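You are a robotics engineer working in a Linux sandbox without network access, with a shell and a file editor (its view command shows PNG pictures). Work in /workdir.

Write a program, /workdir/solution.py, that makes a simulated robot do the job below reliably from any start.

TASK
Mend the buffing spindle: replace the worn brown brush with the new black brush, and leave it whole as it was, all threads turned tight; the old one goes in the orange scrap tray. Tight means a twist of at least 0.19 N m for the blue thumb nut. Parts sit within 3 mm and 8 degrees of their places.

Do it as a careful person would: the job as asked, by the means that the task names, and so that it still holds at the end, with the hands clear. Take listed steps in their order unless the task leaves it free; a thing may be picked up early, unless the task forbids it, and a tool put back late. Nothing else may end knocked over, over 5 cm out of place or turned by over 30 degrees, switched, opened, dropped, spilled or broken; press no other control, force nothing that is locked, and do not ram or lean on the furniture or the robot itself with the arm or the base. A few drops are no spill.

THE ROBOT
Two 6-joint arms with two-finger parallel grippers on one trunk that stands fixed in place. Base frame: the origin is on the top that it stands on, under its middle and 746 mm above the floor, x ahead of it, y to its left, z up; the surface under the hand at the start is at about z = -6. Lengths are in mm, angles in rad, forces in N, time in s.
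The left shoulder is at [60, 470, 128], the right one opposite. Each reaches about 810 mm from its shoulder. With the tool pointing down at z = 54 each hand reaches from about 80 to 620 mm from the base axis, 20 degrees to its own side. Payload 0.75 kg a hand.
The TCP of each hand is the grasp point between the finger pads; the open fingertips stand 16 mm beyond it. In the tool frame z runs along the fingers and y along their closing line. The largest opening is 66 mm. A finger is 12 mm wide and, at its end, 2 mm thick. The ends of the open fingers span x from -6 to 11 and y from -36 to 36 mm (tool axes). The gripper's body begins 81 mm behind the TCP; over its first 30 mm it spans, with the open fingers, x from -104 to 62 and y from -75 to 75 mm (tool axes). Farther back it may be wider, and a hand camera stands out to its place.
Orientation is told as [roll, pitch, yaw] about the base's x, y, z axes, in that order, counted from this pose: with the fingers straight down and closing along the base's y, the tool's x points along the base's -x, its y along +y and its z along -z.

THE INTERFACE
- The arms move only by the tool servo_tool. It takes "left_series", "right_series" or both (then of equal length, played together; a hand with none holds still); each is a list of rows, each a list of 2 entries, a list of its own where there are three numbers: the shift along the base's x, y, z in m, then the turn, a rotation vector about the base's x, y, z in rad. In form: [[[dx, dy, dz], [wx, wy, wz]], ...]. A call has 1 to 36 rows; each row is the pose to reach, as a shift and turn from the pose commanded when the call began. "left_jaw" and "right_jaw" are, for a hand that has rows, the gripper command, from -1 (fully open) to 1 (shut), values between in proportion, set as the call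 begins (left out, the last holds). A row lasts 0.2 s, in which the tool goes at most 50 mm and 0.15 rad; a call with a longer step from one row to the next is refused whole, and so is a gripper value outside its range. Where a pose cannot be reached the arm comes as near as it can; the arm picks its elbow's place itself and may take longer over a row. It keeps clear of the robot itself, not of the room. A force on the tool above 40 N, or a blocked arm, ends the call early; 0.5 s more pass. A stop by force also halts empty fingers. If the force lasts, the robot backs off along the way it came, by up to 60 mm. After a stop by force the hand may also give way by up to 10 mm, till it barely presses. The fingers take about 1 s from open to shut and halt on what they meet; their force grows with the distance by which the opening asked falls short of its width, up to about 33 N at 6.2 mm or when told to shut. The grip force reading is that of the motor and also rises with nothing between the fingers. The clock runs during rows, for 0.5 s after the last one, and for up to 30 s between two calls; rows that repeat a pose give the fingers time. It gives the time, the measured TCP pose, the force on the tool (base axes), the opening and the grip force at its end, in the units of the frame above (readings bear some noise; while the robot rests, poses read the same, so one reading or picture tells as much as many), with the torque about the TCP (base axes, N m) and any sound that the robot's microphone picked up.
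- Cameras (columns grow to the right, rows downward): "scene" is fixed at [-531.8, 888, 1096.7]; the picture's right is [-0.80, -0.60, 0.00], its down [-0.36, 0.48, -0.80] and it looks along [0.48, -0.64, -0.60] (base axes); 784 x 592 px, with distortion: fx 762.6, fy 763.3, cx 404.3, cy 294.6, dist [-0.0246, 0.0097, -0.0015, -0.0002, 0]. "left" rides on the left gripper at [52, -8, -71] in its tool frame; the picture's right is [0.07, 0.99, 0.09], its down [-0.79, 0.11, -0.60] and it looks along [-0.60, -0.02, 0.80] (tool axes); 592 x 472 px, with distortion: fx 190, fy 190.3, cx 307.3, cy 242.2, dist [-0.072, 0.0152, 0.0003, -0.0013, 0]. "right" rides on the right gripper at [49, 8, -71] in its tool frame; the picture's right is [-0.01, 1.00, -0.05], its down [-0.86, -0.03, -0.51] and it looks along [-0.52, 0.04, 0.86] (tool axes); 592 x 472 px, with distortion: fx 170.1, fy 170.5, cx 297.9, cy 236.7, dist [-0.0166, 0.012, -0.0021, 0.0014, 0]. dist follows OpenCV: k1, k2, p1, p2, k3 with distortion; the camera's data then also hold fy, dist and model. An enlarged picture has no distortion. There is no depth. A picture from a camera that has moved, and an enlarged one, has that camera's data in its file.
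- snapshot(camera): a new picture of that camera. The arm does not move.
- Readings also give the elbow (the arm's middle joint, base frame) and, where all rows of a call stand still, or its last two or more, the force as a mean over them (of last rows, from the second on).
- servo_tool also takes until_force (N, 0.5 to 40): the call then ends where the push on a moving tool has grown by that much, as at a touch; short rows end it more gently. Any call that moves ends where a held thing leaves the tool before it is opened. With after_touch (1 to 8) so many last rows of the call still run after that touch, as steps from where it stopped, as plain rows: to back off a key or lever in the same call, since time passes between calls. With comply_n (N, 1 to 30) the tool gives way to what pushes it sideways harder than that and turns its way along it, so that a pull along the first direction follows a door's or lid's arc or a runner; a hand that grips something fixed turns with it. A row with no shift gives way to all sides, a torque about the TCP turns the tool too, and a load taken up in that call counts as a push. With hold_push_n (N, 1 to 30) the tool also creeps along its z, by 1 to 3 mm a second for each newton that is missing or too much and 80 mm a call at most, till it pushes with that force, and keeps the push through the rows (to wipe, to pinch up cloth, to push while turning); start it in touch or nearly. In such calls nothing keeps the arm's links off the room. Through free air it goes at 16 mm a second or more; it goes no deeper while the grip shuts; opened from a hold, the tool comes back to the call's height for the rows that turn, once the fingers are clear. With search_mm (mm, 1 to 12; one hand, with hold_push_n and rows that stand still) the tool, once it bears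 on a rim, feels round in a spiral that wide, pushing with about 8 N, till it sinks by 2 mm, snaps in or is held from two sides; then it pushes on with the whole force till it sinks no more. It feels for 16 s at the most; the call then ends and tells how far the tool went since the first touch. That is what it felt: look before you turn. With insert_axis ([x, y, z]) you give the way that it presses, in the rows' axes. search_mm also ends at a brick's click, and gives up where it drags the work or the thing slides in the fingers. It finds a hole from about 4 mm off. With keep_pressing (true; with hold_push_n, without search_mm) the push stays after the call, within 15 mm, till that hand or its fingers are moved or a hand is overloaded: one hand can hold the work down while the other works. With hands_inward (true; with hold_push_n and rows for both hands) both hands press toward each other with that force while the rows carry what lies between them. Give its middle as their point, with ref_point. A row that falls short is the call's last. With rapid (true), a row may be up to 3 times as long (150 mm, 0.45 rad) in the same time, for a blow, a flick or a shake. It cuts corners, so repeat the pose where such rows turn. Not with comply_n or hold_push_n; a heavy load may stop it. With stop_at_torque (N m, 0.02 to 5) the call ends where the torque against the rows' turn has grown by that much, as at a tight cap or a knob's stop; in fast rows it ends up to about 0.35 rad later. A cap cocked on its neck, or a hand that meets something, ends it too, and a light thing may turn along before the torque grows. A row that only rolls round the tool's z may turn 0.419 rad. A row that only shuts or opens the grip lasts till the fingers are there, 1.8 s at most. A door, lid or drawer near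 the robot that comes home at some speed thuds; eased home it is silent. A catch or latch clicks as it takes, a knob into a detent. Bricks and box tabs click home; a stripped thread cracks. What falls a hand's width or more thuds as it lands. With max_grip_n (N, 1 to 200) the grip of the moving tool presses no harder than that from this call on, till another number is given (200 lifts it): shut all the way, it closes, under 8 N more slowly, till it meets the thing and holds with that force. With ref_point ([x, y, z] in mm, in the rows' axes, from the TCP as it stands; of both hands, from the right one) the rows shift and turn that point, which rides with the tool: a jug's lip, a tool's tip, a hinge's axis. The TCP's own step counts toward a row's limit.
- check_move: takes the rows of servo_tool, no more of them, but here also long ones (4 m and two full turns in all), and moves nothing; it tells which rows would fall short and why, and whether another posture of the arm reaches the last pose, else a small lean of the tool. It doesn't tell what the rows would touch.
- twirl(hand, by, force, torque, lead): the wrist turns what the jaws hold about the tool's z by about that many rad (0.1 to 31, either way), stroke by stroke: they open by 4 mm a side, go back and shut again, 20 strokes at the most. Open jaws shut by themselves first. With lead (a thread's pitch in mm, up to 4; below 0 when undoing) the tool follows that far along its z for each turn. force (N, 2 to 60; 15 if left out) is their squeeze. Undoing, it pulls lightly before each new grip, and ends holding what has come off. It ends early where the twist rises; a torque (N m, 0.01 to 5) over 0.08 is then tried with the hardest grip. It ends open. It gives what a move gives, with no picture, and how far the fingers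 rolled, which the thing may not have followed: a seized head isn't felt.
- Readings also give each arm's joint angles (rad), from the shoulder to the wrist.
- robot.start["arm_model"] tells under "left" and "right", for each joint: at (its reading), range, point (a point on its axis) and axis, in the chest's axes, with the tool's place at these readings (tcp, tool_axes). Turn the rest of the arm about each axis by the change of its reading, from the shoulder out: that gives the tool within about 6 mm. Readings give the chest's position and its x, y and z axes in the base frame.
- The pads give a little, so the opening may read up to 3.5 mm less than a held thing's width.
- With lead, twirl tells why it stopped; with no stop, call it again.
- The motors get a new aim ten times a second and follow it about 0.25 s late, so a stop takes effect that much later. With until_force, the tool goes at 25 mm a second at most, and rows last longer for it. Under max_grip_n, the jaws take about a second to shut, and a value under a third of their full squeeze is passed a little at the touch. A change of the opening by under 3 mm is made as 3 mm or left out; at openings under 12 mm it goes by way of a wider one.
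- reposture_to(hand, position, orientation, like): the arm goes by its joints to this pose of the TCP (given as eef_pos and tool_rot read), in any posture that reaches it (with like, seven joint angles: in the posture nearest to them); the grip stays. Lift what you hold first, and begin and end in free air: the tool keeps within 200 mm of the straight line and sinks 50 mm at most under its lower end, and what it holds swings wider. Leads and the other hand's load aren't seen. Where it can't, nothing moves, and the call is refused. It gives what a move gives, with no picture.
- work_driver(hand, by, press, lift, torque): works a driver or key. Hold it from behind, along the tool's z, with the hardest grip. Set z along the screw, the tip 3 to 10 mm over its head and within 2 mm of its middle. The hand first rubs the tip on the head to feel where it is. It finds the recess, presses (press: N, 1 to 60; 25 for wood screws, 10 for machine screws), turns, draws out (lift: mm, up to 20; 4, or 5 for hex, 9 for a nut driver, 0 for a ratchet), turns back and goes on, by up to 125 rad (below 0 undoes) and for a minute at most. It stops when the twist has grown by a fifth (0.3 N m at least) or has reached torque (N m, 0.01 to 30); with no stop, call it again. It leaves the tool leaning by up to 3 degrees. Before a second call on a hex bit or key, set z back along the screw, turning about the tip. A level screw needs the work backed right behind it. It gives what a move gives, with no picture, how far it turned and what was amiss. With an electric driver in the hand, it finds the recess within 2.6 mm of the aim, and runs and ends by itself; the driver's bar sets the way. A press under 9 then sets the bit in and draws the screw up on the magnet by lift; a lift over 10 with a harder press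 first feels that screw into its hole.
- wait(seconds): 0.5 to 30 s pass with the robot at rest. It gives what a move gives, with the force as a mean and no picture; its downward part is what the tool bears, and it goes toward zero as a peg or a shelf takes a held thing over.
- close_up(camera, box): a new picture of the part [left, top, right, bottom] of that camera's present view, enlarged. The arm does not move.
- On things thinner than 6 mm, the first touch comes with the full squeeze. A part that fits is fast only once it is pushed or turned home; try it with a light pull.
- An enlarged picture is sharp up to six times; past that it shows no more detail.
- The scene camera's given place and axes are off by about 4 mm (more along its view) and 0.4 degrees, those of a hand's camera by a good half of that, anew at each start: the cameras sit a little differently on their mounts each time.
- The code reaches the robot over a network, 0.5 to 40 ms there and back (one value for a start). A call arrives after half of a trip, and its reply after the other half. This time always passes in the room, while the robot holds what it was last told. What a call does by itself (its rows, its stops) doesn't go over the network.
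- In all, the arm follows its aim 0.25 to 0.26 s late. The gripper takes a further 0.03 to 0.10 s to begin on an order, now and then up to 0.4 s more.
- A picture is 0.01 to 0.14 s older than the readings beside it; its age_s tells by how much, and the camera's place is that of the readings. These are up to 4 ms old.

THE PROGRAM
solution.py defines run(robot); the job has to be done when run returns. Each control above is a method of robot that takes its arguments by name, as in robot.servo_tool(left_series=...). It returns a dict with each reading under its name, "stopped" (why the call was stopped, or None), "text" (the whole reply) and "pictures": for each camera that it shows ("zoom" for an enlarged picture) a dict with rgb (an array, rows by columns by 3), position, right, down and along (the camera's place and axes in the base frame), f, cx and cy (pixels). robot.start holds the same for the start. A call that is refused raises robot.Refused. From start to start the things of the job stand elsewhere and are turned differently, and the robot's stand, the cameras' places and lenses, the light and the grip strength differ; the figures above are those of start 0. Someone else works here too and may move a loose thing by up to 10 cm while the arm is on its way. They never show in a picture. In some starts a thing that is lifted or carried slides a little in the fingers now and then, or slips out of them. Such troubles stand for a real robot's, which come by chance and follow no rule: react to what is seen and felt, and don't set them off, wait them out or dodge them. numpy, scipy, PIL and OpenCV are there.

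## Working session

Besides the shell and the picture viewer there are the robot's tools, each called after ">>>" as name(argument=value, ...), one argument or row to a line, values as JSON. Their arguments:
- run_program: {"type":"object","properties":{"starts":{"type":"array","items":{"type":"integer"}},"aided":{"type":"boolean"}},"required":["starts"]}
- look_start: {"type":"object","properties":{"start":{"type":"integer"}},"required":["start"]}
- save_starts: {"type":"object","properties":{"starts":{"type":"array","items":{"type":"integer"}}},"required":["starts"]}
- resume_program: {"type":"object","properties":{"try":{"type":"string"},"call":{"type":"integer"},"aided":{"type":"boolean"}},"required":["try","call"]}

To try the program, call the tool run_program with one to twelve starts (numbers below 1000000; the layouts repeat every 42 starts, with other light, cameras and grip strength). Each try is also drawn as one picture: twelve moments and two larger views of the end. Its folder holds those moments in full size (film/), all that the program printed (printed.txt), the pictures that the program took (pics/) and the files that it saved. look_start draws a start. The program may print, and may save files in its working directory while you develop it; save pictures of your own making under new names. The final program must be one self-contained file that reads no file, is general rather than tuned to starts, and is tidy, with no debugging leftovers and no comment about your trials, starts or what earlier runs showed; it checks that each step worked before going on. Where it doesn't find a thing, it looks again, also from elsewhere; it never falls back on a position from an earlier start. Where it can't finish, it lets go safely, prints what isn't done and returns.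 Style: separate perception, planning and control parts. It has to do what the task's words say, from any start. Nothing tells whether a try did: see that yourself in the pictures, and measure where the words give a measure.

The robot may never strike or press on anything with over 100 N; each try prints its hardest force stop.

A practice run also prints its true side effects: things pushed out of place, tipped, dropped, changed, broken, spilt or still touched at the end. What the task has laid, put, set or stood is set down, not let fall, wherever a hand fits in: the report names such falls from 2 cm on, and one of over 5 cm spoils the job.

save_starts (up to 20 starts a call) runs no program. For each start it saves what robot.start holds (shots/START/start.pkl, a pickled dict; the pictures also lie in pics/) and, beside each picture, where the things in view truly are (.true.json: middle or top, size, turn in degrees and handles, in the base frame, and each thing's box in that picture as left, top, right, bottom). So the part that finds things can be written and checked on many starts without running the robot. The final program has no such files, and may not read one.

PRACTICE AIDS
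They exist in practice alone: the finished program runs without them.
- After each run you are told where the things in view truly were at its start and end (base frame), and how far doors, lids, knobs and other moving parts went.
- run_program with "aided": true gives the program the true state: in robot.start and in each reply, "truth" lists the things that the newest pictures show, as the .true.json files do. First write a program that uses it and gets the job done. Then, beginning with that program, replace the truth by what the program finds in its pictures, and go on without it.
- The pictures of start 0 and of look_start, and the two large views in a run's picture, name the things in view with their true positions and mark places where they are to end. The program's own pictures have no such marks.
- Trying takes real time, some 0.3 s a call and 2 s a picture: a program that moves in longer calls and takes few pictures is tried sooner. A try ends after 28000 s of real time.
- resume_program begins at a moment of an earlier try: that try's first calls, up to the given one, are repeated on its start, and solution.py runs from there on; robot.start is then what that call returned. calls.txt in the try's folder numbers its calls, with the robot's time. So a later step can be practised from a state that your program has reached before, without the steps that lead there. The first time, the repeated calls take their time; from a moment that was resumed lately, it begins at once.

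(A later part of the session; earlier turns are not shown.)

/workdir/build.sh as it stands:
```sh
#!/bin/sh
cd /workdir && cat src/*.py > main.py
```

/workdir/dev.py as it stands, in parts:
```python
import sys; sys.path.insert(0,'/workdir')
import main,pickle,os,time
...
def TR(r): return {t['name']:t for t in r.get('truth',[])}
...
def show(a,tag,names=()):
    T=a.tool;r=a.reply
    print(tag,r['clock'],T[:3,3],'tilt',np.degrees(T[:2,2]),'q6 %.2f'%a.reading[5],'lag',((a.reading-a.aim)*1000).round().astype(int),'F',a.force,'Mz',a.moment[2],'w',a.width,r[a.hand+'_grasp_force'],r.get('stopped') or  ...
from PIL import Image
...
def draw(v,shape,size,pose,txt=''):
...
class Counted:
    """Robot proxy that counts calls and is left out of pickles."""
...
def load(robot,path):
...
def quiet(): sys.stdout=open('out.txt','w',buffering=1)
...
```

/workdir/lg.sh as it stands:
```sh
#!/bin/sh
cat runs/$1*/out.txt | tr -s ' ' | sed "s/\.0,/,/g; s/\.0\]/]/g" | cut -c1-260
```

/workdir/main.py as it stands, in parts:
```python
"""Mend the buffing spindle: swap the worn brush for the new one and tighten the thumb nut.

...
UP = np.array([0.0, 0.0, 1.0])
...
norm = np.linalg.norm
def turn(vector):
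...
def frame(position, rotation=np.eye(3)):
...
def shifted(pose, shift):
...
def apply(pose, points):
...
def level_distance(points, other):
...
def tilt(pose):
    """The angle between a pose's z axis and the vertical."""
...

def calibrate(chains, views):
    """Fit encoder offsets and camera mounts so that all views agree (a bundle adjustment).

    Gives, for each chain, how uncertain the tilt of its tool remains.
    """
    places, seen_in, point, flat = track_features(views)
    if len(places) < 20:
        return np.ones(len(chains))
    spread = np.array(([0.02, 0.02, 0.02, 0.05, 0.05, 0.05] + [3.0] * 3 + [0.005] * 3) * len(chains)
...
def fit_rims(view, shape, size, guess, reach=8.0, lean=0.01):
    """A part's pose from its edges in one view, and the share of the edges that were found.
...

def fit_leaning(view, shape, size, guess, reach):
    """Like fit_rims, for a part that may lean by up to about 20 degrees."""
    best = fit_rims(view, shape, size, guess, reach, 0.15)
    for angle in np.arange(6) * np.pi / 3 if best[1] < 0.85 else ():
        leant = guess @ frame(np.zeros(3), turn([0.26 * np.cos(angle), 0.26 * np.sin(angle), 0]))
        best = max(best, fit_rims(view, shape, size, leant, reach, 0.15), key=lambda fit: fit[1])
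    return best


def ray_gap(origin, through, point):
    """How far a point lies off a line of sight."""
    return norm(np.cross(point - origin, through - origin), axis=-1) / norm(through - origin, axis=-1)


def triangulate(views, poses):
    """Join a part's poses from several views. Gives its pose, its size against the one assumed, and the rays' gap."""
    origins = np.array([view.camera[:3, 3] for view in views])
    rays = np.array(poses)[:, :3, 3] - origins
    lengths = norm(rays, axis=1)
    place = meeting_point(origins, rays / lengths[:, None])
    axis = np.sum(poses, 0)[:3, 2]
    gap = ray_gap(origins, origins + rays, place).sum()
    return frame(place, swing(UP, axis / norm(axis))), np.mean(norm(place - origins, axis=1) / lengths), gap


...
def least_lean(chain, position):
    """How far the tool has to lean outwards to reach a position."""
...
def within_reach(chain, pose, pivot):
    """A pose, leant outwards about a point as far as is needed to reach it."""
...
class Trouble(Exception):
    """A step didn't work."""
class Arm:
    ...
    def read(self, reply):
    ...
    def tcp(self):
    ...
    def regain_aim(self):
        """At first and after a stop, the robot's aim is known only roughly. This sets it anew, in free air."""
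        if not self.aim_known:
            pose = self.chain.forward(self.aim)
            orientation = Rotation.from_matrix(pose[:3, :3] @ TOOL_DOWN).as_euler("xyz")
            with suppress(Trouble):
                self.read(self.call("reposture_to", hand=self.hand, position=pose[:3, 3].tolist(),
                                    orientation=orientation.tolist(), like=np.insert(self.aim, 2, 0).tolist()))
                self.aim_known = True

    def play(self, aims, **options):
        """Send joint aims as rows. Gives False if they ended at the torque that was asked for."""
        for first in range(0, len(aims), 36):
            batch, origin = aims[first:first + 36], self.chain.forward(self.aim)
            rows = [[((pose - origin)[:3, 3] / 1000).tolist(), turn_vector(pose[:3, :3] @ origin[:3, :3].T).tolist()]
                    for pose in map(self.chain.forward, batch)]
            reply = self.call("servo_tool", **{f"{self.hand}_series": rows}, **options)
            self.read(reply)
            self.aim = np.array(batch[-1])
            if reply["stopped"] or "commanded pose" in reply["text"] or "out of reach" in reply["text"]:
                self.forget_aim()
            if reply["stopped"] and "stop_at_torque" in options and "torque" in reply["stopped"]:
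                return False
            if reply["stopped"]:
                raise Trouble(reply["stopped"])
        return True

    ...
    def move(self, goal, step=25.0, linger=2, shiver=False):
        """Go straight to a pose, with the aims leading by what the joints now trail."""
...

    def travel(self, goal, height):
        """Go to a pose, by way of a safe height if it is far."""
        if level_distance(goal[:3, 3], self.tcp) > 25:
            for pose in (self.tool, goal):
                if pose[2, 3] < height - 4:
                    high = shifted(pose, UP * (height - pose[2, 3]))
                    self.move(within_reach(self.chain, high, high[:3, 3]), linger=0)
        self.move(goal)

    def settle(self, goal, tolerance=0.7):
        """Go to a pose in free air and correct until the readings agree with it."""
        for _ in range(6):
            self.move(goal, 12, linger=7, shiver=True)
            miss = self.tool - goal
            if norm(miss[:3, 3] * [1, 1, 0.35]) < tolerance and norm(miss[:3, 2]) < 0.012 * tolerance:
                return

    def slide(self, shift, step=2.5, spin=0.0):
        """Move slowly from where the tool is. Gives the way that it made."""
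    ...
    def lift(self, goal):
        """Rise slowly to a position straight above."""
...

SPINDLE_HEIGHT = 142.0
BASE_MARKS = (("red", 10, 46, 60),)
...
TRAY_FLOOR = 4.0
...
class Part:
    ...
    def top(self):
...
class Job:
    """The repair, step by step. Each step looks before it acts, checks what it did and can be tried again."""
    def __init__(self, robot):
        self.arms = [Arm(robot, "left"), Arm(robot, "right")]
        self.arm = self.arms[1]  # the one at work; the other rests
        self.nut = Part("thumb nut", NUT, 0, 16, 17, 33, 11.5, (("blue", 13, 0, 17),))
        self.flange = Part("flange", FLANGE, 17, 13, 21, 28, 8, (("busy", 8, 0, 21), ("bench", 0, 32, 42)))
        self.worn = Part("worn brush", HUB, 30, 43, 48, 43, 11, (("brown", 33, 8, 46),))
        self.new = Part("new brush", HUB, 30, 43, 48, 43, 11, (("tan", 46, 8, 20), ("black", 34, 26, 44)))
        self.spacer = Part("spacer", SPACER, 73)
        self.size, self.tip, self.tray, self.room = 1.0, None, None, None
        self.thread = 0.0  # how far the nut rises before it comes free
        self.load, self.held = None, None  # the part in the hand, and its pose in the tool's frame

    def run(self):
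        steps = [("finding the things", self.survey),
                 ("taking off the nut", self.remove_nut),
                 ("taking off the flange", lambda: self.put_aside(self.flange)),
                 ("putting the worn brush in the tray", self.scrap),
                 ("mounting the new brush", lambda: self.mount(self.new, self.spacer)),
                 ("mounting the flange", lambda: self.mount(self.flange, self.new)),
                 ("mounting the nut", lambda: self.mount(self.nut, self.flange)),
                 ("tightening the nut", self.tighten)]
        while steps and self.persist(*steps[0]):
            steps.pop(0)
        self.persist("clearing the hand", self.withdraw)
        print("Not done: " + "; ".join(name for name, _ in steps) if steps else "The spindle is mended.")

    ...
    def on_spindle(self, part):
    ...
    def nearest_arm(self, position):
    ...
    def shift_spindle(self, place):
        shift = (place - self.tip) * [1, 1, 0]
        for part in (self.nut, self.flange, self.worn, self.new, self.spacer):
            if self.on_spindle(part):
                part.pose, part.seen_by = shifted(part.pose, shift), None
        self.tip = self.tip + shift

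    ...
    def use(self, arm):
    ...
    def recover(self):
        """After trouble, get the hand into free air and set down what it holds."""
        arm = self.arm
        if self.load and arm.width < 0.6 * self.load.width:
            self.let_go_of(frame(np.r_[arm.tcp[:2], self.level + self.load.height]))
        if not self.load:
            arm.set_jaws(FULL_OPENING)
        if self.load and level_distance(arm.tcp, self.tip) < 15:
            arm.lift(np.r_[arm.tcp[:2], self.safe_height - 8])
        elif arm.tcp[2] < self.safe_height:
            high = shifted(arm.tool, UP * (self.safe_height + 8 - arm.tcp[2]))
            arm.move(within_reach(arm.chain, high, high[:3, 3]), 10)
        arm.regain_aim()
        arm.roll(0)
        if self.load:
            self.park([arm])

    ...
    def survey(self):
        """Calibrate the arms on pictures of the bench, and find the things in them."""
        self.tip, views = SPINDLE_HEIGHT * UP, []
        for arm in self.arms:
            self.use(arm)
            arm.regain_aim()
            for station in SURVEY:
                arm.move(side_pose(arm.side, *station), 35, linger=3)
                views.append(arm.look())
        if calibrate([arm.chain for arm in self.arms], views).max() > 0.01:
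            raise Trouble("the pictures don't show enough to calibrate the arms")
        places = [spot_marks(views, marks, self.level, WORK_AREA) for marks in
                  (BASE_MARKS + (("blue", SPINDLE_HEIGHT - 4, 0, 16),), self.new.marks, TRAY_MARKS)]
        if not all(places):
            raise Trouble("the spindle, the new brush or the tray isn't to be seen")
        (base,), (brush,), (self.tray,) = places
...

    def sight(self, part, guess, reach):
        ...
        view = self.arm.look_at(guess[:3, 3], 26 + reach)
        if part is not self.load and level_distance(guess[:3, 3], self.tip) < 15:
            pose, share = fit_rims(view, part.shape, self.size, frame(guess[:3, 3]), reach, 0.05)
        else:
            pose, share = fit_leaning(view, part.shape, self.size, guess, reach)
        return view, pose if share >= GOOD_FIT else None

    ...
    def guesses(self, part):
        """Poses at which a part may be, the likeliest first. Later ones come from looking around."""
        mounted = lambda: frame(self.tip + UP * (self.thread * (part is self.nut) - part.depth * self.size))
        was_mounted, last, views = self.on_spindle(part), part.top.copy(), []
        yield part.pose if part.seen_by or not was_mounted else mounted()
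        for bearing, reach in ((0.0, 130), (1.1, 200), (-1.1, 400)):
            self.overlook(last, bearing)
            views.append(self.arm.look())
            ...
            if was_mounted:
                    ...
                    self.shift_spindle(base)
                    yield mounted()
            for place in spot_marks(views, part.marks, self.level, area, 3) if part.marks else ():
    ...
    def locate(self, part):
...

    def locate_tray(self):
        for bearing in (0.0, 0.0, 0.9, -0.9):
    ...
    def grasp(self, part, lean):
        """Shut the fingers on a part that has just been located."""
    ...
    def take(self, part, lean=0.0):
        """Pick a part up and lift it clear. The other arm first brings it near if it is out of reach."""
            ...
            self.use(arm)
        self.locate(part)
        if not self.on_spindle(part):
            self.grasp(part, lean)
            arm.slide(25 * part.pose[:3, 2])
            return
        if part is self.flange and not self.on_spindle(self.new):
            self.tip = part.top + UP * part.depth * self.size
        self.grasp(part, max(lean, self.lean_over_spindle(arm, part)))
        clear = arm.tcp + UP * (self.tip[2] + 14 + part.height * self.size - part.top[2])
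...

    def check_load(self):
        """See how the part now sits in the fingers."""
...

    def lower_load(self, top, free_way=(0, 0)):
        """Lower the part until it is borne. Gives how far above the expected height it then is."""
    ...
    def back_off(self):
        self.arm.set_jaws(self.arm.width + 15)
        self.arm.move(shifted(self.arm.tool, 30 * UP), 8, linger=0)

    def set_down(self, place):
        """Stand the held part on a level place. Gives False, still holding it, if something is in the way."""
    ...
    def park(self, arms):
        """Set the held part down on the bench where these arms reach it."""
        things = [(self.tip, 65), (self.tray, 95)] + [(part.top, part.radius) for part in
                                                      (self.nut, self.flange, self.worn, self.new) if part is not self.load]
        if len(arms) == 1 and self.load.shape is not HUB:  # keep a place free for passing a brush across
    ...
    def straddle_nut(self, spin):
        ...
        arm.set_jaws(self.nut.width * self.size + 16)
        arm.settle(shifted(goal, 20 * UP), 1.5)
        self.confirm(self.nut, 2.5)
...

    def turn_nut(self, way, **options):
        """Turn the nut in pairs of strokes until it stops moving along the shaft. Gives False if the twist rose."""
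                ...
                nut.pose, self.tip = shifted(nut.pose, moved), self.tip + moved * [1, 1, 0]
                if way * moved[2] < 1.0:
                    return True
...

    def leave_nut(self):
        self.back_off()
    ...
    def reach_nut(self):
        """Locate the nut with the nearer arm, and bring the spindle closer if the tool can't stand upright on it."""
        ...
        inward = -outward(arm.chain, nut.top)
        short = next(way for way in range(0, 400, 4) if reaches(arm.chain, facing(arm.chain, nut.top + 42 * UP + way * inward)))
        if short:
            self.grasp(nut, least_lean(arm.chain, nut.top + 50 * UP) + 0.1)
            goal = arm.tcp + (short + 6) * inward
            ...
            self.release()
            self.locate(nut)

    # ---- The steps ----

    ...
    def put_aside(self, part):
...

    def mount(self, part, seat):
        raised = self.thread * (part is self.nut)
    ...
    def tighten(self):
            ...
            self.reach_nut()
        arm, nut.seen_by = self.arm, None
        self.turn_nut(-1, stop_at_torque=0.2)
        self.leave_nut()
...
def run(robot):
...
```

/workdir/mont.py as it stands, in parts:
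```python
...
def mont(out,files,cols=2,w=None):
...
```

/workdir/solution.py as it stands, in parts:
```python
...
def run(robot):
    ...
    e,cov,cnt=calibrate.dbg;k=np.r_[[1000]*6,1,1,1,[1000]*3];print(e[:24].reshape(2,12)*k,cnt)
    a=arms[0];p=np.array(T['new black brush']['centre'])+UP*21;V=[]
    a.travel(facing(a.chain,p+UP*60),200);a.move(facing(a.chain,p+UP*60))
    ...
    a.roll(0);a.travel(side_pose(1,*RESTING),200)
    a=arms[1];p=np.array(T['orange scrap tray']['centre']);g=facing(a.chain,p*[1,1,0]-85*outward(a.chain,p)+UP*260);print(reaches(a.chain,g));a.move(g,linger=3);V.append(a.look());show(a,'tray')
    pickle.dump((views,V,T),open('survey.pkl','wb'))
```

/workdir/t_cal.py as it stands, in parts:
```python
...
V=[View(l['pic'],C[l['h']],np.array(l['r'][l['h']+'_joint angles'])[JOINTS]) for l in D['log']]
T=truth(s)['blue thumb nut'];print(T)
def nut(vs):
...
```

```bash
cd /workdir && cat > ed.py <<'E'
def sub(f,*pairs):
    f='/workdir/src/'+f if '/' not in f else f;s=open(f).read()
    for a,b in zip(pairs[::2],pairs[1::2]):
        assert s.count(a)==1,(s.count(a),a);s=s.replace(a,b)
    open(f,'w').write(s)
def between(f,a,b,new):
    f='/workdir/src/'+f if '/' not in f else f;s=open(f).read();assert s.count(a)==1,a;i=s.index(a);j=s.index(b,i+1) if b else len(s)
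    open(f,'w').write(s[:i]+new+s[j:])
E
python - <<'E'
from ed import *
between('c_rims.py','def fit_leaning','def ray_gap','''def fit_part(view, shape, size, guess, reach, upright):
    """Like fit_rims, also from other heights and, unless the part must be upright, from other leans."""
    starts = [shifted(guess, UP * rise) for rise in (0, -11, 11)]
    if not upright:
        starts += [guess @ frame(np.zeros(3), turn(turn(UP * angle) @ [0.26, 0, 0])) for angle in np.arange(6) * np.pi / 3]
    best = guess, 0.0
    for start in starts:
        if best[1] < 0.82:
            best = max(best, fit_rims(view, shape, size, start, reach, 0.05 if upright else 0.15), key=lambda fit: fit[1])
    return best


''')
f='g_job.py'
between(f,'        if part is not self.load and level_distance(guess','        return view, pose if','''        mounted = part is not self.load and level_distance(guess[:3, 3], self.tip) < 15
        pose, share = fit_part(view, part.shape, self.size, frame(guess[:3, 3]) if mounted else guess, reach, mounted)
''')
sub(f,'lambda: self.put_aside(self.flange)','self.remove_flange',
'''        mounted = lambda: frame(self.tip + UP * (self.thread * (part is self.nut) - part.depth * self.size))
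        was_mounted, last, views = self.on_spindle(part), part.top.copy(), []
        yield part.pose if part.seen_by or not was_mounted else mounted()
''','''        was_mounted, last, views = self.on_spindle(part), part.top.copy(), []
        rise = np.clip(last[2] - self.tip[2], 0, 12) if part is self.nut else -part.depth * self.size
        yield frame(self.tip + rise * UP) if was_mounted else part.pose
''','yield mounted()','yield frame(self.tip + rise * UP)',
'''        self.locate(part)
        if not self.on_spindle(part):
            self.grasp''','''        if part.seen_by is not arm:
            self.locate(part)
        if not self.on_spindle(part):
            self.grasp''',
'''        if part is self.flange and not self.on_spindle(self.new):
            self.tip = part.top + UP * part.depth * self.size
''','',
'''        self.arm.move(shifted(self.arm.tool, 30 * UP), 8, linger=0)''','''        self.arm.rise_to(self.arm.tcp[2] + 30, step=8)''',
'''            high = shifted(arm.tool, UP * (self.safe_height + 8 - arm.tcp[2]))
            arm.move(within_reach(arm.chain, high, high[:3, 3]), 10)
''','''            arm.rise_to(self.safe_height + 8, step=10)
''',
'''        arm.settle(shifted(goal, 20 * UP), 1.5)''','''        arm.settle(within_reach(arm.chain, shifted(goal, 20 * UP), self.nut.top), 1.5)''',
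'''        arm = self.arm
        if self.load and arm.width''','''        arm = self.arm
        for part in self.parts:
            part.seen_by = None
        if self.load and arm.width''',
'''        self.size, self.tip, self.tray''','''        self.parts = [self.nut, self.flange, self.worn, self.new, self.spacer]
        self.size, self.tip, self.tray''',
'(self.nut, self.flange, self.worn, self.new, self.spacer):','self.parts:',
''' + [(part.top, part.radius) for part in
                                                      (self.nut, self.flange, self.worn, self.new) if part is not self.load]''','''
        things += [(part.top, part.radius) for part in self.parts if part is not self.load]''',
'self.tip, views = SPINDLE_HEIGHT * UP, []','views = []',
'self.size, self.tip, self.tray, self.room = 1.0, None, None, None','self.size, self.tray, self.room = 1.0, None, None\n        self.tip = (ROUGH_LEVEL + SPINDLE_HEIGHT) * UP  # of the shaft',
'SPINDLE_HEIGHT = 142.0','ROUGH_LEVEL = -5.0  # of the bench, until it is measured\nSPINDLE_HEIGHT = 142.0',
'nut.top + 42 * UP + way','nut.top + 12 * UP + way')
between(f,'            self.grasp(nut, least_lean','    def mount(','''            self.grasp(nut, least_lean(arm.chain, nut.top + 40 * UP) + 0.05)
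            self.load, goal = None, shifted(arm.tool, (short + 8) * inward)
            arm.lift(arm.tcp + 9 * UP)
            arm.slide((goal[:3, 3] - arm.tcp) * [1, 1, 0])
            arm.settle(goal, 2.0)
            self.shift_spindle(apply(arm.tool, self.held[:3, 3]))
            self.back_off()
            self.locate(nut)

    # ---- The steps ----

    def remove_nut(self):
        if self.on_spindle(self.nut):
            self.reach_nut()
            if not self.thread:
                self.tip = self.nut.top.copy()
            self.turn_nut(1)
            self.leave_nut()
        self.take(self.nut)
        self.park([self.arm])

    def remove_flange(self):
        self.use(self.nearest_arm(self.tip))
        self.locate(self.flange)
        if self.on_spindle(self.flange):  # the nut may have sat short of tight
            slack = self.tip[2] - self.flange.top[2] - self.flange.depth * self.size
            self.tip, self.thread = self.tip - slack * UP, self.thread + slack
        self.take(self.flange)
        self.park([self.arm])

    def scrap(self):
        self.use(self.nearest_arm(self.tray))
        self.locate_tray()
        self.take(self.worn)
        if not self.set_down(self.tray + TRAY_FLOOR * UP):
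            raise Trouble("the worn brush doesn't reach the tray's floor")
        self.locate(self.worn)
        self.locate_tray()
        if level_distance(self.worn.top, self.tray) > 40 or tilt(self.worn.pose) > 0.15:
            raise Trouble("the worn brush doesn't lie in the tray")

''')
sub(f,'''                if way * moved[2] < 1.0:''','''                self.thread = max(self.thread, nut.top[2] - self.tip[2])
                if way * moved[2] < 1.0:''',
'''        arm, nut.seen_by = self.arm, None
''','''        arm = self.arm
''','''        self.locate(nut)
        nut.seen_by = None
''','''        self.locate(nut)
''')
between('f_control.py','    def travel(','    def settle(','''    def rise_to(self, height, over=None, step=25.0):
        """Go to a height over the present pose or another, leaning if the reach needs it."""
        pose = self.tool if over is None else over
        high = shifted(pose, UP * (height - pose[2, 3]))
        self.move(within_reach(self.chain, high, high[:3, 3]), step, linger=0)

    def travel(self, goal, height):
        """Go to a pose, by way of a safe height if it is far."""
        if level_distance(goal[:3, 3], self.tcp) > 25:
            for pose in (self.tool, goal):
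                if pose[2, 3] < height - 4:
                    self.rise_to(height, pose)
        self.move(goal)

''')
E
./build.sh; cat > trial.py <<'E'
import sys; sys.path.insert(0,'/workdir')
from dev import *
import functools,traceback
S=dict(truth={},clock=0,ims=[],last={})
def note(r):
    if 'clock' in r: S['clock']=r['clock']
    S['truth'].update(TR(r))
SH={'blue thumb nut':'nut','clamp flange':'fl','worn brown brush':'worn','new black brush':'new','buffing spindle':'SP','orange scrap tray':'TRAY','brush board':'BOARD'}
def changes():
    out=[]
    for k,n in SH.items():
        t=S['truth'].get(k)
        if not t: continue
        v=np.r_[t['centre'],t['tilt'],t['yaw']*(n=='SP')/2]
        if n not in S['last'] or abs(v-S['last'][n]).max()>1.5: S['last'][n]=v;out.append('%s(%d,%d,%d t%d%s)'%(n,*v[:4],' y%d'%t['yaw'] if n=='SP' else ''))
    return ' '.join(out)
def log(*a): print('%.0f'%S['clock'],*a,changes())
def wrap(cls,name,after):
    f=getattr(cls,name)
    @functools.wraps(f)
    def g(*a,**k):
        r=f(*a,**k);after(r,*a,**k);return r
    setattr(cls,name,g)
def called(r,a,name,**k):
    note(r);a.ncalls=getattr(a,'ncalls',0)+1
    if name in('servo_tool','reposture_to'):
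        x=[l for l in r['text'].split('\n') if l.strip() and not l.startswith(('left_','right_','clock','chest','left joints','right joints'))]
        if x: log('  !!',a.hand,a.tcp,' | '.join(x)[:230])
wrap(Arm,'call',called)
def fitted(r,view,shape,size,guess,reach,upright):
    S['fit']=r[1];n=len(S['ims']);S['ims'].append(draw(view,shape,size,r[0],'%d t%.0f %.2f'%(n,S['clock'],r[1])).resize((296,238)))
    if r[1]<0.78: log('  lowfit #%d %.2f'%(n,r[1]),r[0][:3,3]-guess[:3,3]);pickle.dump((view,shape,size,guess,reach,upright),open(f'low{n}.pkl','wb'))
wrap(main,'fit_part',fitted)
wrap(main,'triangulate',lambda r,*a:S.update(tri='k%.3f gap%.1f'%r[1:]))
wrap(Job,'measure',lambda r,j,p,g:log('measure',j.arm.hand[0],p.name,*((p.top,'d',p.top-g[:3,3],'t%.1f'%np.degrees(tilt(p.pose)),S['tri']) if r else('FAIL',g[:3,3],S.get('tri')))))
wrap(Job,'grasp',lambda r,j,p,l:log('grasp',j.held[:3,3],'lean %.2f w%.1f'%(tilt(j.arm.tool),j.arm.width)))
wrap(Job,'take',lambda r,j,p,l=0:log('taken',j.arm.tcp,'F',j.arm.lift_force))
wrap(Job,'check_load',lambda r,j:log('inhand',r,j.held[:3,3],np.degrees(j.held[:2,2]),'%.2f'%S['fit']))
wrap(Job,'lower_load',lambda r,j,*a:log('lowered %.1f'%r,j.arm.tcp,'maxF',S.pop('maxF',0)))
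wrap(Job,'release',lambda r,j:log('released'))
wrap(Job,'locate_tray',lambda r,j:log('tray',j.tray))
wrap(Job,'turn_nut',lambda r,j,w,**k:log('turned',r,j.nut.top,'thread %.1f'%j.thread,'Mz',j.arm.twist))
wrap(Job,'leave_nut',lambda r,j:log('leave',S.pop('tw',[])[-22:-1] if j.on_spindle(j.new) else ''))
wrap(Arm,'roll',lambda r,a,s,**k:S.setdefault('tw',[]).append(int(100*a.twist)))
wrap(Arm,'slide',lambda r,a,*x,**k:S.update(maxF=max(S.get('maxF',0),float(a.lift_force))))
wrap(Arm,'settle',lambda r,a,g,t=0.7:norm((a.tool-g)[:3,3]*[1,1,.35])>t and log('  unsettled',(a.tool-g)[:3,3]))
wrap(main,'calibrate',lambda r,*a:print('cal',r*1000,calibrate.dbg[0][:24].reshape(2,12)[:,:6].ravel()*1000))
_persist=Job.persist
def persist(j,name,step):
    j.k=getattr(j,'k',-1)+1
    if j.k<S.get('skip',0): return True
    log('== %d'%j.k,name,'call',j.rb.n);pickle.dump((j.rb,j),open(f'ck{j.k}.pkl','wb'))
    return _persist(j,name,step)
Job.persist=persist
def go(robot,ck=None):
    quiet();note(robot.start)
    if ck: rb,j=load(robot,ck);S['skip']=j.k;j.k=-1
    else: rb=Counted(robot);j=Job(rb);j.rb=rb
    try: j.run()
    except Exception: traceback.print_exc(file=sys.stdout)
    if S['ims']:
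        for i in range(0,len(S['ims']),36): mont(f'fits{i//36}.jpg',S['ims'][i:i+36],6)
E
printf 'import sys; sys.path.insert(0,"/workdir")\nimport trial\ndef run(robot): trial.go(robot)\n' > solution.py; python -c "import solution"; python -m pyflakes main.py 2>/dev/null
```

```text
(no output)
```

>>> run_program(
  starts=[39,7,32],
  aided=true,
)

```text
start 39: the program ran to its end; ended at 103 s after 50 calls; force stops 0; side effects: none; picture: runs/022_start39/film.png
truly, at the start (base frame, mm): buffing spindle middle [384.0, 1.0, 69.0], turned -125.0 degrees; cotton buffing wheel middle [384.0, 1.0, 41.0], turned -125.0 degrees; steel spacer middle [384.0, 1.0, 60.0], turned -125.0 degrees; new black brush middle [357.0, 185.0, 29.0], turned -73.0 degrees; clamp flange middle [384.0, 1.0, 115.0], turned -125.0 degrees; blue thumb nut middle [384.0, 1.0, 132.0], turned 150.0 degrees; worn brown brush middle [384.0, 1.0, 87.0], turned -125.0 degrees; scrap top [348.0, -224.0, 4.0], turned -79.0 degrees; brush board middle [391.0, 171.0, 10.0], turned -88.0 degrees; orange scrap tray middle [348.0, -224.0, 15.0], turned -79.0 degrees; leaflet middle [614.0, 145.0, 132.0], turned -90.0 degrees
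truly, at the end (base frame, mm): buffing spindle middle [384.0, 1.0, 69.0], turned -125.0 degrees; cotton buffing wheel middle [384.0, 1.0, 41.0], turned -125.0 degrees; steel spacer middle [384.0, 1.0, 60.0], turned -125.0 degrees; new black brush middle [357.0, 185.0, 29.0], turned -73.0 degrees; clamp flange middle [384.0, 1.0, 115.0], turned -125.0 degrees; blue thumb nut middle [384.0, 1.0, 132.0], turned 150.0 degrees; worn brown brush middle [384.0, 1.0, 87.0], turned -125.0 degrees; scrap top [348.0, -224.0, 4.0], turned -79.0 degrees; orange scrap tray middle [348.0, -224.0, 15.0], turned -79.0 degrees; white plug middle [245.0, 535.0, 5.0], turned -100.0 degrees; red plug middle [324.0, -524.0, 5.0], turned 90.0 degrees; white plug middle [244.0, 575.0, 5.0], turned 147.0 degrees; red plug middle [293.0, -553.0, 5.0], turned -122.0 degrees; white lead middle [339.0, 557.0, 2.0]; red lead middle [398.0, -561.0, 2.0]; brush board middle [391.0, 171.0, 10.0], turned -88.0 degrees

start 7: the program ran to its end; ended at 104 s after 50 calls; force stops 0; side effects: none; picture: runs/022_start7/film.png
truly, at the start (base frame, mm): buffing spindle middle [374.0, 108.0, 70.0], turned -93.0 degrees; cotton buffing wheel middle [374.0, 108.0, 42.0], turned -93.0 degrees; steel spacer middle [374.0, 108.0, 61.0], turned -93.0 degrees; new black brush middle [319.0, 312.0, 30.0], turned -164.0 degrees; clamp flange middle [374.0, 108.0, 117.0], turned -93.0 degrees; blue thumb nut middle [374.0, 108.0, 132.0], turned -93.0 degrees; worn brown brush middle [374.0, 108.0, 88.0], turned -93.0 degrees; scrap top [393.0, -67.0, 4.0], turned -82.0 degrees; orange scrap tray middle [393.0, -67.0, 16.0], turned -82.0 degrees; brush board middle [346.0,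 303.0, 10.0], turned -74.0 degrees; leaflet middle [588.0, 127.0, 132.0], turned -83.0 degrees; red lead middle [371.0, -393.0, 2.0]; red plug middle [309.0, -415.0, 7.0], turned 172.0 degrees; red plug middle [266.0, -422.0, 5.0], turned -142.0 degrees
truly, at the end (base frame, mm): buffing spindle middle [374.0, 108.0, 70.0], turned -93.0 degrees; cotton buffing wheel middle [374.0, 108.0, 42.0], turned -93.0 degrees; steel spacer middle [374.0, 108.0, 61.0], turned -93.0 degrees; new black brush middle [319.0, 312.0, 30.0], turned -164.0 degrees; clamp flange middle [374.0, 108.0, 117.0], turned -93.0 degrees; blue thumb nut middle [374.0, 108.0, 132.0], turned -93.0 degrees; worn brown brush middle [374.0, 108.0, 88.0], turned -93.0 degrees; scrap top [393.0, -67.0, 4.0], turned -82.0 degrees; red plug middle [309.0, -415.0, 7.0], turned 172.0 degrees; red lead middle [371.0, -393.0, 2.0]; red plug middle [266.0, -422.0, 5.0], turned -142.0 degrees; brush board middle [346.0, 303.0, 10.0], turned -74.0 degrees; orange scrap tray middle [393.0, -67.0, 16.0], turned -82.0 degrees; white plug middle [147.0, 603.0, 5.0], turned -62.0 degrees; white lead middle [231.0, 653.0, 2.0]; white plug middle [133.0, 663.0, 5.0], turned 133.0 degrees

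start 32: the program ran to its end; ended at 102 s after 50 calls; force stops 0; side effects: none; picture: runs/022_start32/film.png
truly, at the start (base frame, mm): buffing spindle middle [362.0, -33.0, 68.0], turned -88.0 degrees; cotton buffing wheel middle [362.0, -33.0, 40.0], turned -88.0 degrees; steel spacer middle [362.0, -33.0, 60.0], turned -88.0 degrees; new black brush middle [427.0, 138.0, 25.0], turned -176.0 degrees; clamp flange middle [362.0, -33.0, 114.0], turned -88.0 degrees; blue thumb nut middle [362.0, -33.0, 131.0], turned -160.0 degrees; worn brown brush middle [362.0, -33.0, 87.0], turned -88.0 degrees; scrap top [323.0, -277.0, 2.0], turned -82.0 degrees; orange scrap tray middle [323.0, -277.0, 13.0], turned -82.0 degrees; brush board middle [359.0, 183.0, 9.0], turned -99.0 degrees; leaflet middle [602.0, 42.0, 131.0], turned -93.0 degrees; red plug middle [185.0, -516.0, 4.0], turned -157.0 degrees; red lead middle [266.0, -571.0, 1.0]; white plug middle [323.0, 473.0, 4.0], turned -44.0 degrees
truly, at the end (base frame, mm): buffing spindle middle [362.0, -33.0, 68.0], turned -88.0 degrees; cotton buffing wheel middle [362.0, -33.0, 40.0], turned -88.0 degrees; steel spacer middle [362.0, -33.0, 60.0], turned -88.0 degrees; new black brush middle [427.0, 138.0, 25.0], turned -176.0 degrees; clamp flange middle [362.0, -33.0, 114.0], turned -88.0 degrees; blue thumb nut middle [362.0, -33.0, 131.0], turned -160.0 degrees; worn brown brush middle [362.0, -33.0, 87.0], turned -88.0 degrees; scrap top [323.0, -277.0, 2.0], turned -82.0 degrees; orange scrap tray middle [323.0, -277.0, 13.0], turned -82.0 degrees; white plug middle [323.0, 473.0, 4.0], turned -44.0 degrees; white plug middle [253.0, 559.0, 4.0], turned -77.0 degrees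; brush board middle [359.0, 183.0, 9.0], turned -99.0 degrees; red plug middle [185.0, -516.0, 4.0], turned -157.0 degrees; white lead middle [363.0, 568.0, 1.0]; red lead middle [266.0, -571.0, 1.0]; red plug middle [165.0, -580.0, 4.0], turned -103.0 degrees
```

```bash
cd /workdir; for s in 39 7 32; do echo "#### $s"; ./lg.sh 022_start$s; done
```

```text
#### 39
0 == 0 finding the things call 0 nut(384,1,132 t0) fl(384,1,115 t0) worn(384,1,87 t0) new(357,185,29 t1) SP(384,1,69 t0 y-125) TRAY(348,-224,15 t0) BOARD(391,171,10 t0)
Traceback (most recent call last):
 File "/workdir/trial.py", line 59, in go
 try: j.run()
 ~~~~~^^
 File "/workdir/main.py", line 808, in run
 while steps and self.persist(*steps[0]):
 ~~~~~~~~~~~~^^^^^^^^^^^
 File "/workdir/trial.py", line 53, in persist
 return _persist(j,name,step)
 File "/workdir/main.py", line 816, in persist
 step()
 ~~~~^^
 File "/workdir/main.py", line 906, in survey
 if calibrate([arm.chain for arm in self.arms], views).max() > 0.01:
 ~~~~~~~~~^^^^^^^^^^^^^^^^^^^^^^^^^^^^^^^^^^^^^^^^^
 File "/workdir/trial.py", line 22, in g
 r=f(*a,**k);after(r,*a,**k);return r
 ~~~~~^^^^^^^^^^
 File "/workdir/trial.py", line 47, in <lambda>
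 wrap(main,'calibrate',lambda r,*a:print('cal',r*1000,calibrate.dbg[0][:24].reshape(2,12)[:,:6].ravel()*1000))
 ^^^^^^^^^^^^^
AttributeError: 'function' object has no attribute 'dbg'
#### 7
0 == 0 finding the things call 0 nut(374,108,132 t0) fl(374,108,117 t0) worn(374,108,88 t0) new(319,312,30 t1) SP(374,108,70 t0 y-93) TRAY(393,-67,16 t0) BOARD(346,303,10 t0)
Traceback (most recent call last):
 File "/workdir/trial.py", line 59, in go
 try: j.run()
 ~~~~~^^
 File "/workdir/main.py", line 808, in run
 while steps and self.persist(*steps[0]):
 ~~~~~~~~~~~~^^^^^^^^^^^
 File "/workdir/trial.py", line 53, in persist
 return _persist(j,name,step)
 File "/workdir/main.py", line 816, in persist
 step()
 ~~~~^^
 File "/workdir/main.py", line 906, in survey
 if calibrate([arm.chain for arm in self.arms], views).max() > 0.01:
 ~~~~~~~~~^^^^^^^^^^^^^^^^^^^^^^^^^^^^^^^^^^^^^^^^^
 File "/workdir/trial.py", line 22, in g
 r=f(*a,**k);after(r,*a,**k);return r
 ~~~~~^^^^^^^^^^
 File "/workdir/trial.py", line 47, in <lambda>
 wrap(main,'calibrate',lambda r,*a:print('cal',r*1000,calibrate.dbg[0][:24].reshape(2,12)[:,:6].ravel()*1000))
 ^^^^^^^^^^^^^
AttributeError: 'function' object has no attribute 'dbg'
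#### 32
0 == 0 finding the things call 0 nut(362,-33,131 t0) fl(362,-33,114 t0) worn(362,-33,87 t0) new(427,138,25 t17) SP(362,-33,68 t0 y-88) TRAY(323,-277,13 t0) BOARD(359,183,9 t0)
Traceback (most recent call last):
 File "/workdir/trial.py", line 59, in go
 try: j.run()
 ~~~~~^^
 File "/workdir/main.py", line 808, in run
 while steps and self.persist(*steps[0]):
 ~~~~~~~~~~~~^^^^^^^^^^^
 File "/workdir/trial.py", line 53, in persist
 return _persist(j,name,step)
 File "/workdir/main.py", line 816, in persist
 step()
 ~~~~^^
 File "/workdir/main.py", line 906, in survey
 if calibrate([arm.chain for arm in self.arms], views).max() > 0.01:
 ~~~~~~~~~^^^^^^^^^^^^^^^^^^^^^^^^^^^^^^^^^^^^^^^^^
 File "/workdir/trial.py", line 22, in g
 r=f(*a,**k);after(r,*a,**k);return r
 ~~~~~^^^^^^^^^^
 File "/workdir/trial.py", line 47, in <lambda>
 wrap(main,'calibrate',lambda r,*a:print('cal',r*1000,calibrate.dbg[0][:24].reshape(2,12)[:,:6].ravel()*1000))
 ^^^^^^^^^^^^^
AttributeError: 'function' object has no attribute 'dbg'
```

```bash
cd /workdir && ls && cat build.sh ed.py lg.sh && cat trial.py && wc -l src/*.py
```

```text
__pycache__
build.sh
ctl.py
dev.py
ed.py
kin.py
lg.sh
main.py
mont.py
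old
pics
runs
shots
solution.py
src
start0
t2.py
t3.py
t4.py
t5.py
t6.py
t7.py
t8.py
t9.py
t_cal.py
tl.py
trial.py
v
#!/bin/sh
cd /workdir && cat src/*.py > main.py
def sub(f,*pairs):
    f='/workdir/src/'+f if '/' not in f else f;s=open(f).read()
    for a,b in zip(pairs[::2],pairs[1::2]):
        assert s.count(a)==1,(s.count(a),a);s=s.replace(a,b)
    open(f,'w').write(s)
def between(f,a,b,new):
    f='/workdir/src/'+f if '/' not in f else f;s=open(f).read();assert s.count(a)==1,a;i=s.index(a);j=s.index(b,i+1) if b else len(s)
    open(f,'w').write(s[:i]+new+s[j:])
#!/bin/sh
cat runs/$1*/out.txt | tr -s ' ' | sed "s/\.0,/,/g; s/\.0\]/]/g" | cut -c1-260
import sys; sys.path.insert(0,'/workdir')
from dev import *
import functools,traceback
S=dict(truth={},clock=0,ims=[],last={})
def note(r):
    if 'clock' in r: S['clock']=r['clock']
    S['truth'].update(TR(r))
SH={'blue thumb nut':'nut','clamp flange':'fl','worn brown brush':'worn','new black brush':'new','buffing spindle':'SP','orange scrap tray':'TRAY','brush board':'BOARD'}
def changes():
    out=[]
    for k,n in SH.items():
        t=S['truth'].get(k)
        if not t: continue
        v=np.r_[t['centre'],t['tilt'],t['yaw']*(n=='SP')/2]
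        if n not in S['last'] or abs(v-S['last'][n]).max()>1.5: S['last'][n]=v;out.append('%s(%d,%d,%d t%d%s)'%(n,*v[:4],' y%d'%t['yaw'] if n=='SP' else ''))
    return ' '.join(out)
def log(*a): print('%.0f'%S['clock'],*a,changes())
def wrap(cls,name,after):
    f=getattr(cls,name)
    @functools.wraps(f)
    def g(*a,**k):
        r=f(*a,**k);after(r,*a,**k);return r
    setattr(cls,name,g)
def called(r,a,name,**k):
    note(r);a.ncalls=getattr(a,'ncalls',0)+1
    if name in('servo_tool','reposture_to'):
        x=[l for l in r['text'].split('\n') if l.strip() and not l.startswith(('left_','right_','clock','chest','left joints','right joints'))]
        if x: log('  !!',a.hand,a.tcp,' | '.join(x)[:230])
wrap(Arm,'call',called)
def fitted(r,view,shape,size,guess,reach,upright):
    S['fit']=r[1];n=len(S['ims']);S['ims'].append(draw(view,shape,size,r[0],'%d t%.0f %.2f'%(n,S['clock'],r[1])).resize((296,238)))
    if r[1]<0.78: log('  lowfit #%d %.2f'%(n,r[1]),r[0][:3,3]-guess[:3,3]);pickle.dump((view,shape,size,guess,reach,upright),open(f'low{n}.pkl','wb'))
wrap(main,'fit_part',fitted)
wrap(main,'triangulate',lambda r,*a:S.update(tri='k%.3f gap%.1f'%r[1:]))
wrap(Job,'measure',lambda r,j,p,g:log('measure',j.arm.hand[0],p.name,*((p.top,'d',p.top-g[:3,3],'t%.1f'%np.degrees(tilt(p.pose)),S['tri']) if r else('FAIL',g[:3,3],S.get('tri')))))
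wrap(Job,'grasp',lambda r,j,p,l:log('grasp',j.held[:3,3],'lean %.2f w%.1f'%(tilt(j.arm.tool),j.arm.width)))
wrap(Job,'take',lambda r,j,p,l=0:log('taken',j.arm.tcp,'F',j.arm.lift_force))
wrap(Job,'check_load',lambda r,j:log('inhand',r,j.held[:3,3],np.degrees(j.held[:2,2]),'%.2f'%S['fit']))
wrap(Job,'lower_load',lambda r,j,*a:log('lowered %.1f'%r,j.arm.tcp,'maxF',S.pop('maxF',0)))
wrap(Job,'release',lambda r,j:log('released'))
wrap(Job,'locate_tray',lambda r,j:log('tray',j.tray))
wrap(Job,'turn_nut',lambda r,j,w,**k:log('turned',r,j.nut.top,'thread %.1f'%j.thread,'Mz',j.arm.twist))
wrap(Job,'leave_nut',lambda r,j:log('leave',S.pop('tw',[])[-22:-1] if j.on_spindle(j.new) else ''))
wrap(Arm,'roll',lambda r,a,s,**k:S.setdefault('tw',[]).append(int(100*a.twist)))
wrap(Arm,'slide',lambda r,a,*x,**k:S.update(maxF=max(S.get('maxF',0),float(a.lift_force))))
wrap(Arm,'settle',lambda r,a,g,t=0.7:norm((a.tool-g)[:3,3]*[1,1,.35])>t and log('  unsettled',(a.tool-g)[:3,3]))
wrap(main,'calibrate',lambda r,*a:print('cal',r*1000,calibrate.dbg[0][:24].reshape(2,12)[:,:6].ravel()*1000))
_persist=Job.persist
def persist(j,name,step):
    j.k=getattr(j,'k',-1)+1
    if j.k<S.get('skip',0): return True
    log('== %d'%j.k,name,'call',j.rb.n);pickle.dump((j.rb,j),open(f'ck{j.k}.pkl','wb'))
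    return _persist(j,name,step)
Job.persist=persist
def go(robot,ck=None):
    quiet();note(robot.start)
    if ck: rb,j=load(robot,ck);S['skip']=j.k;j.k=-1
    else: rb=Counted(robot);j=Job(rb);j.rb=rb
    try: j.run()
    except Exception: traceback.print_exc(file=sys.stdout)
    if S['ims']:
        for i in range(0,len(S['ims']),36): mont(f'fits{i//36}.jpg',S['ims'][i:i+36],6)
  118 src/a_geometry.py
  156 src/b_views.py
  127 src/c_rims.py
   60 src/d_colours.py
  112 src/e_planning.py
  171 src/f_control.py
  501 src/g_job.py
 1245 total
```

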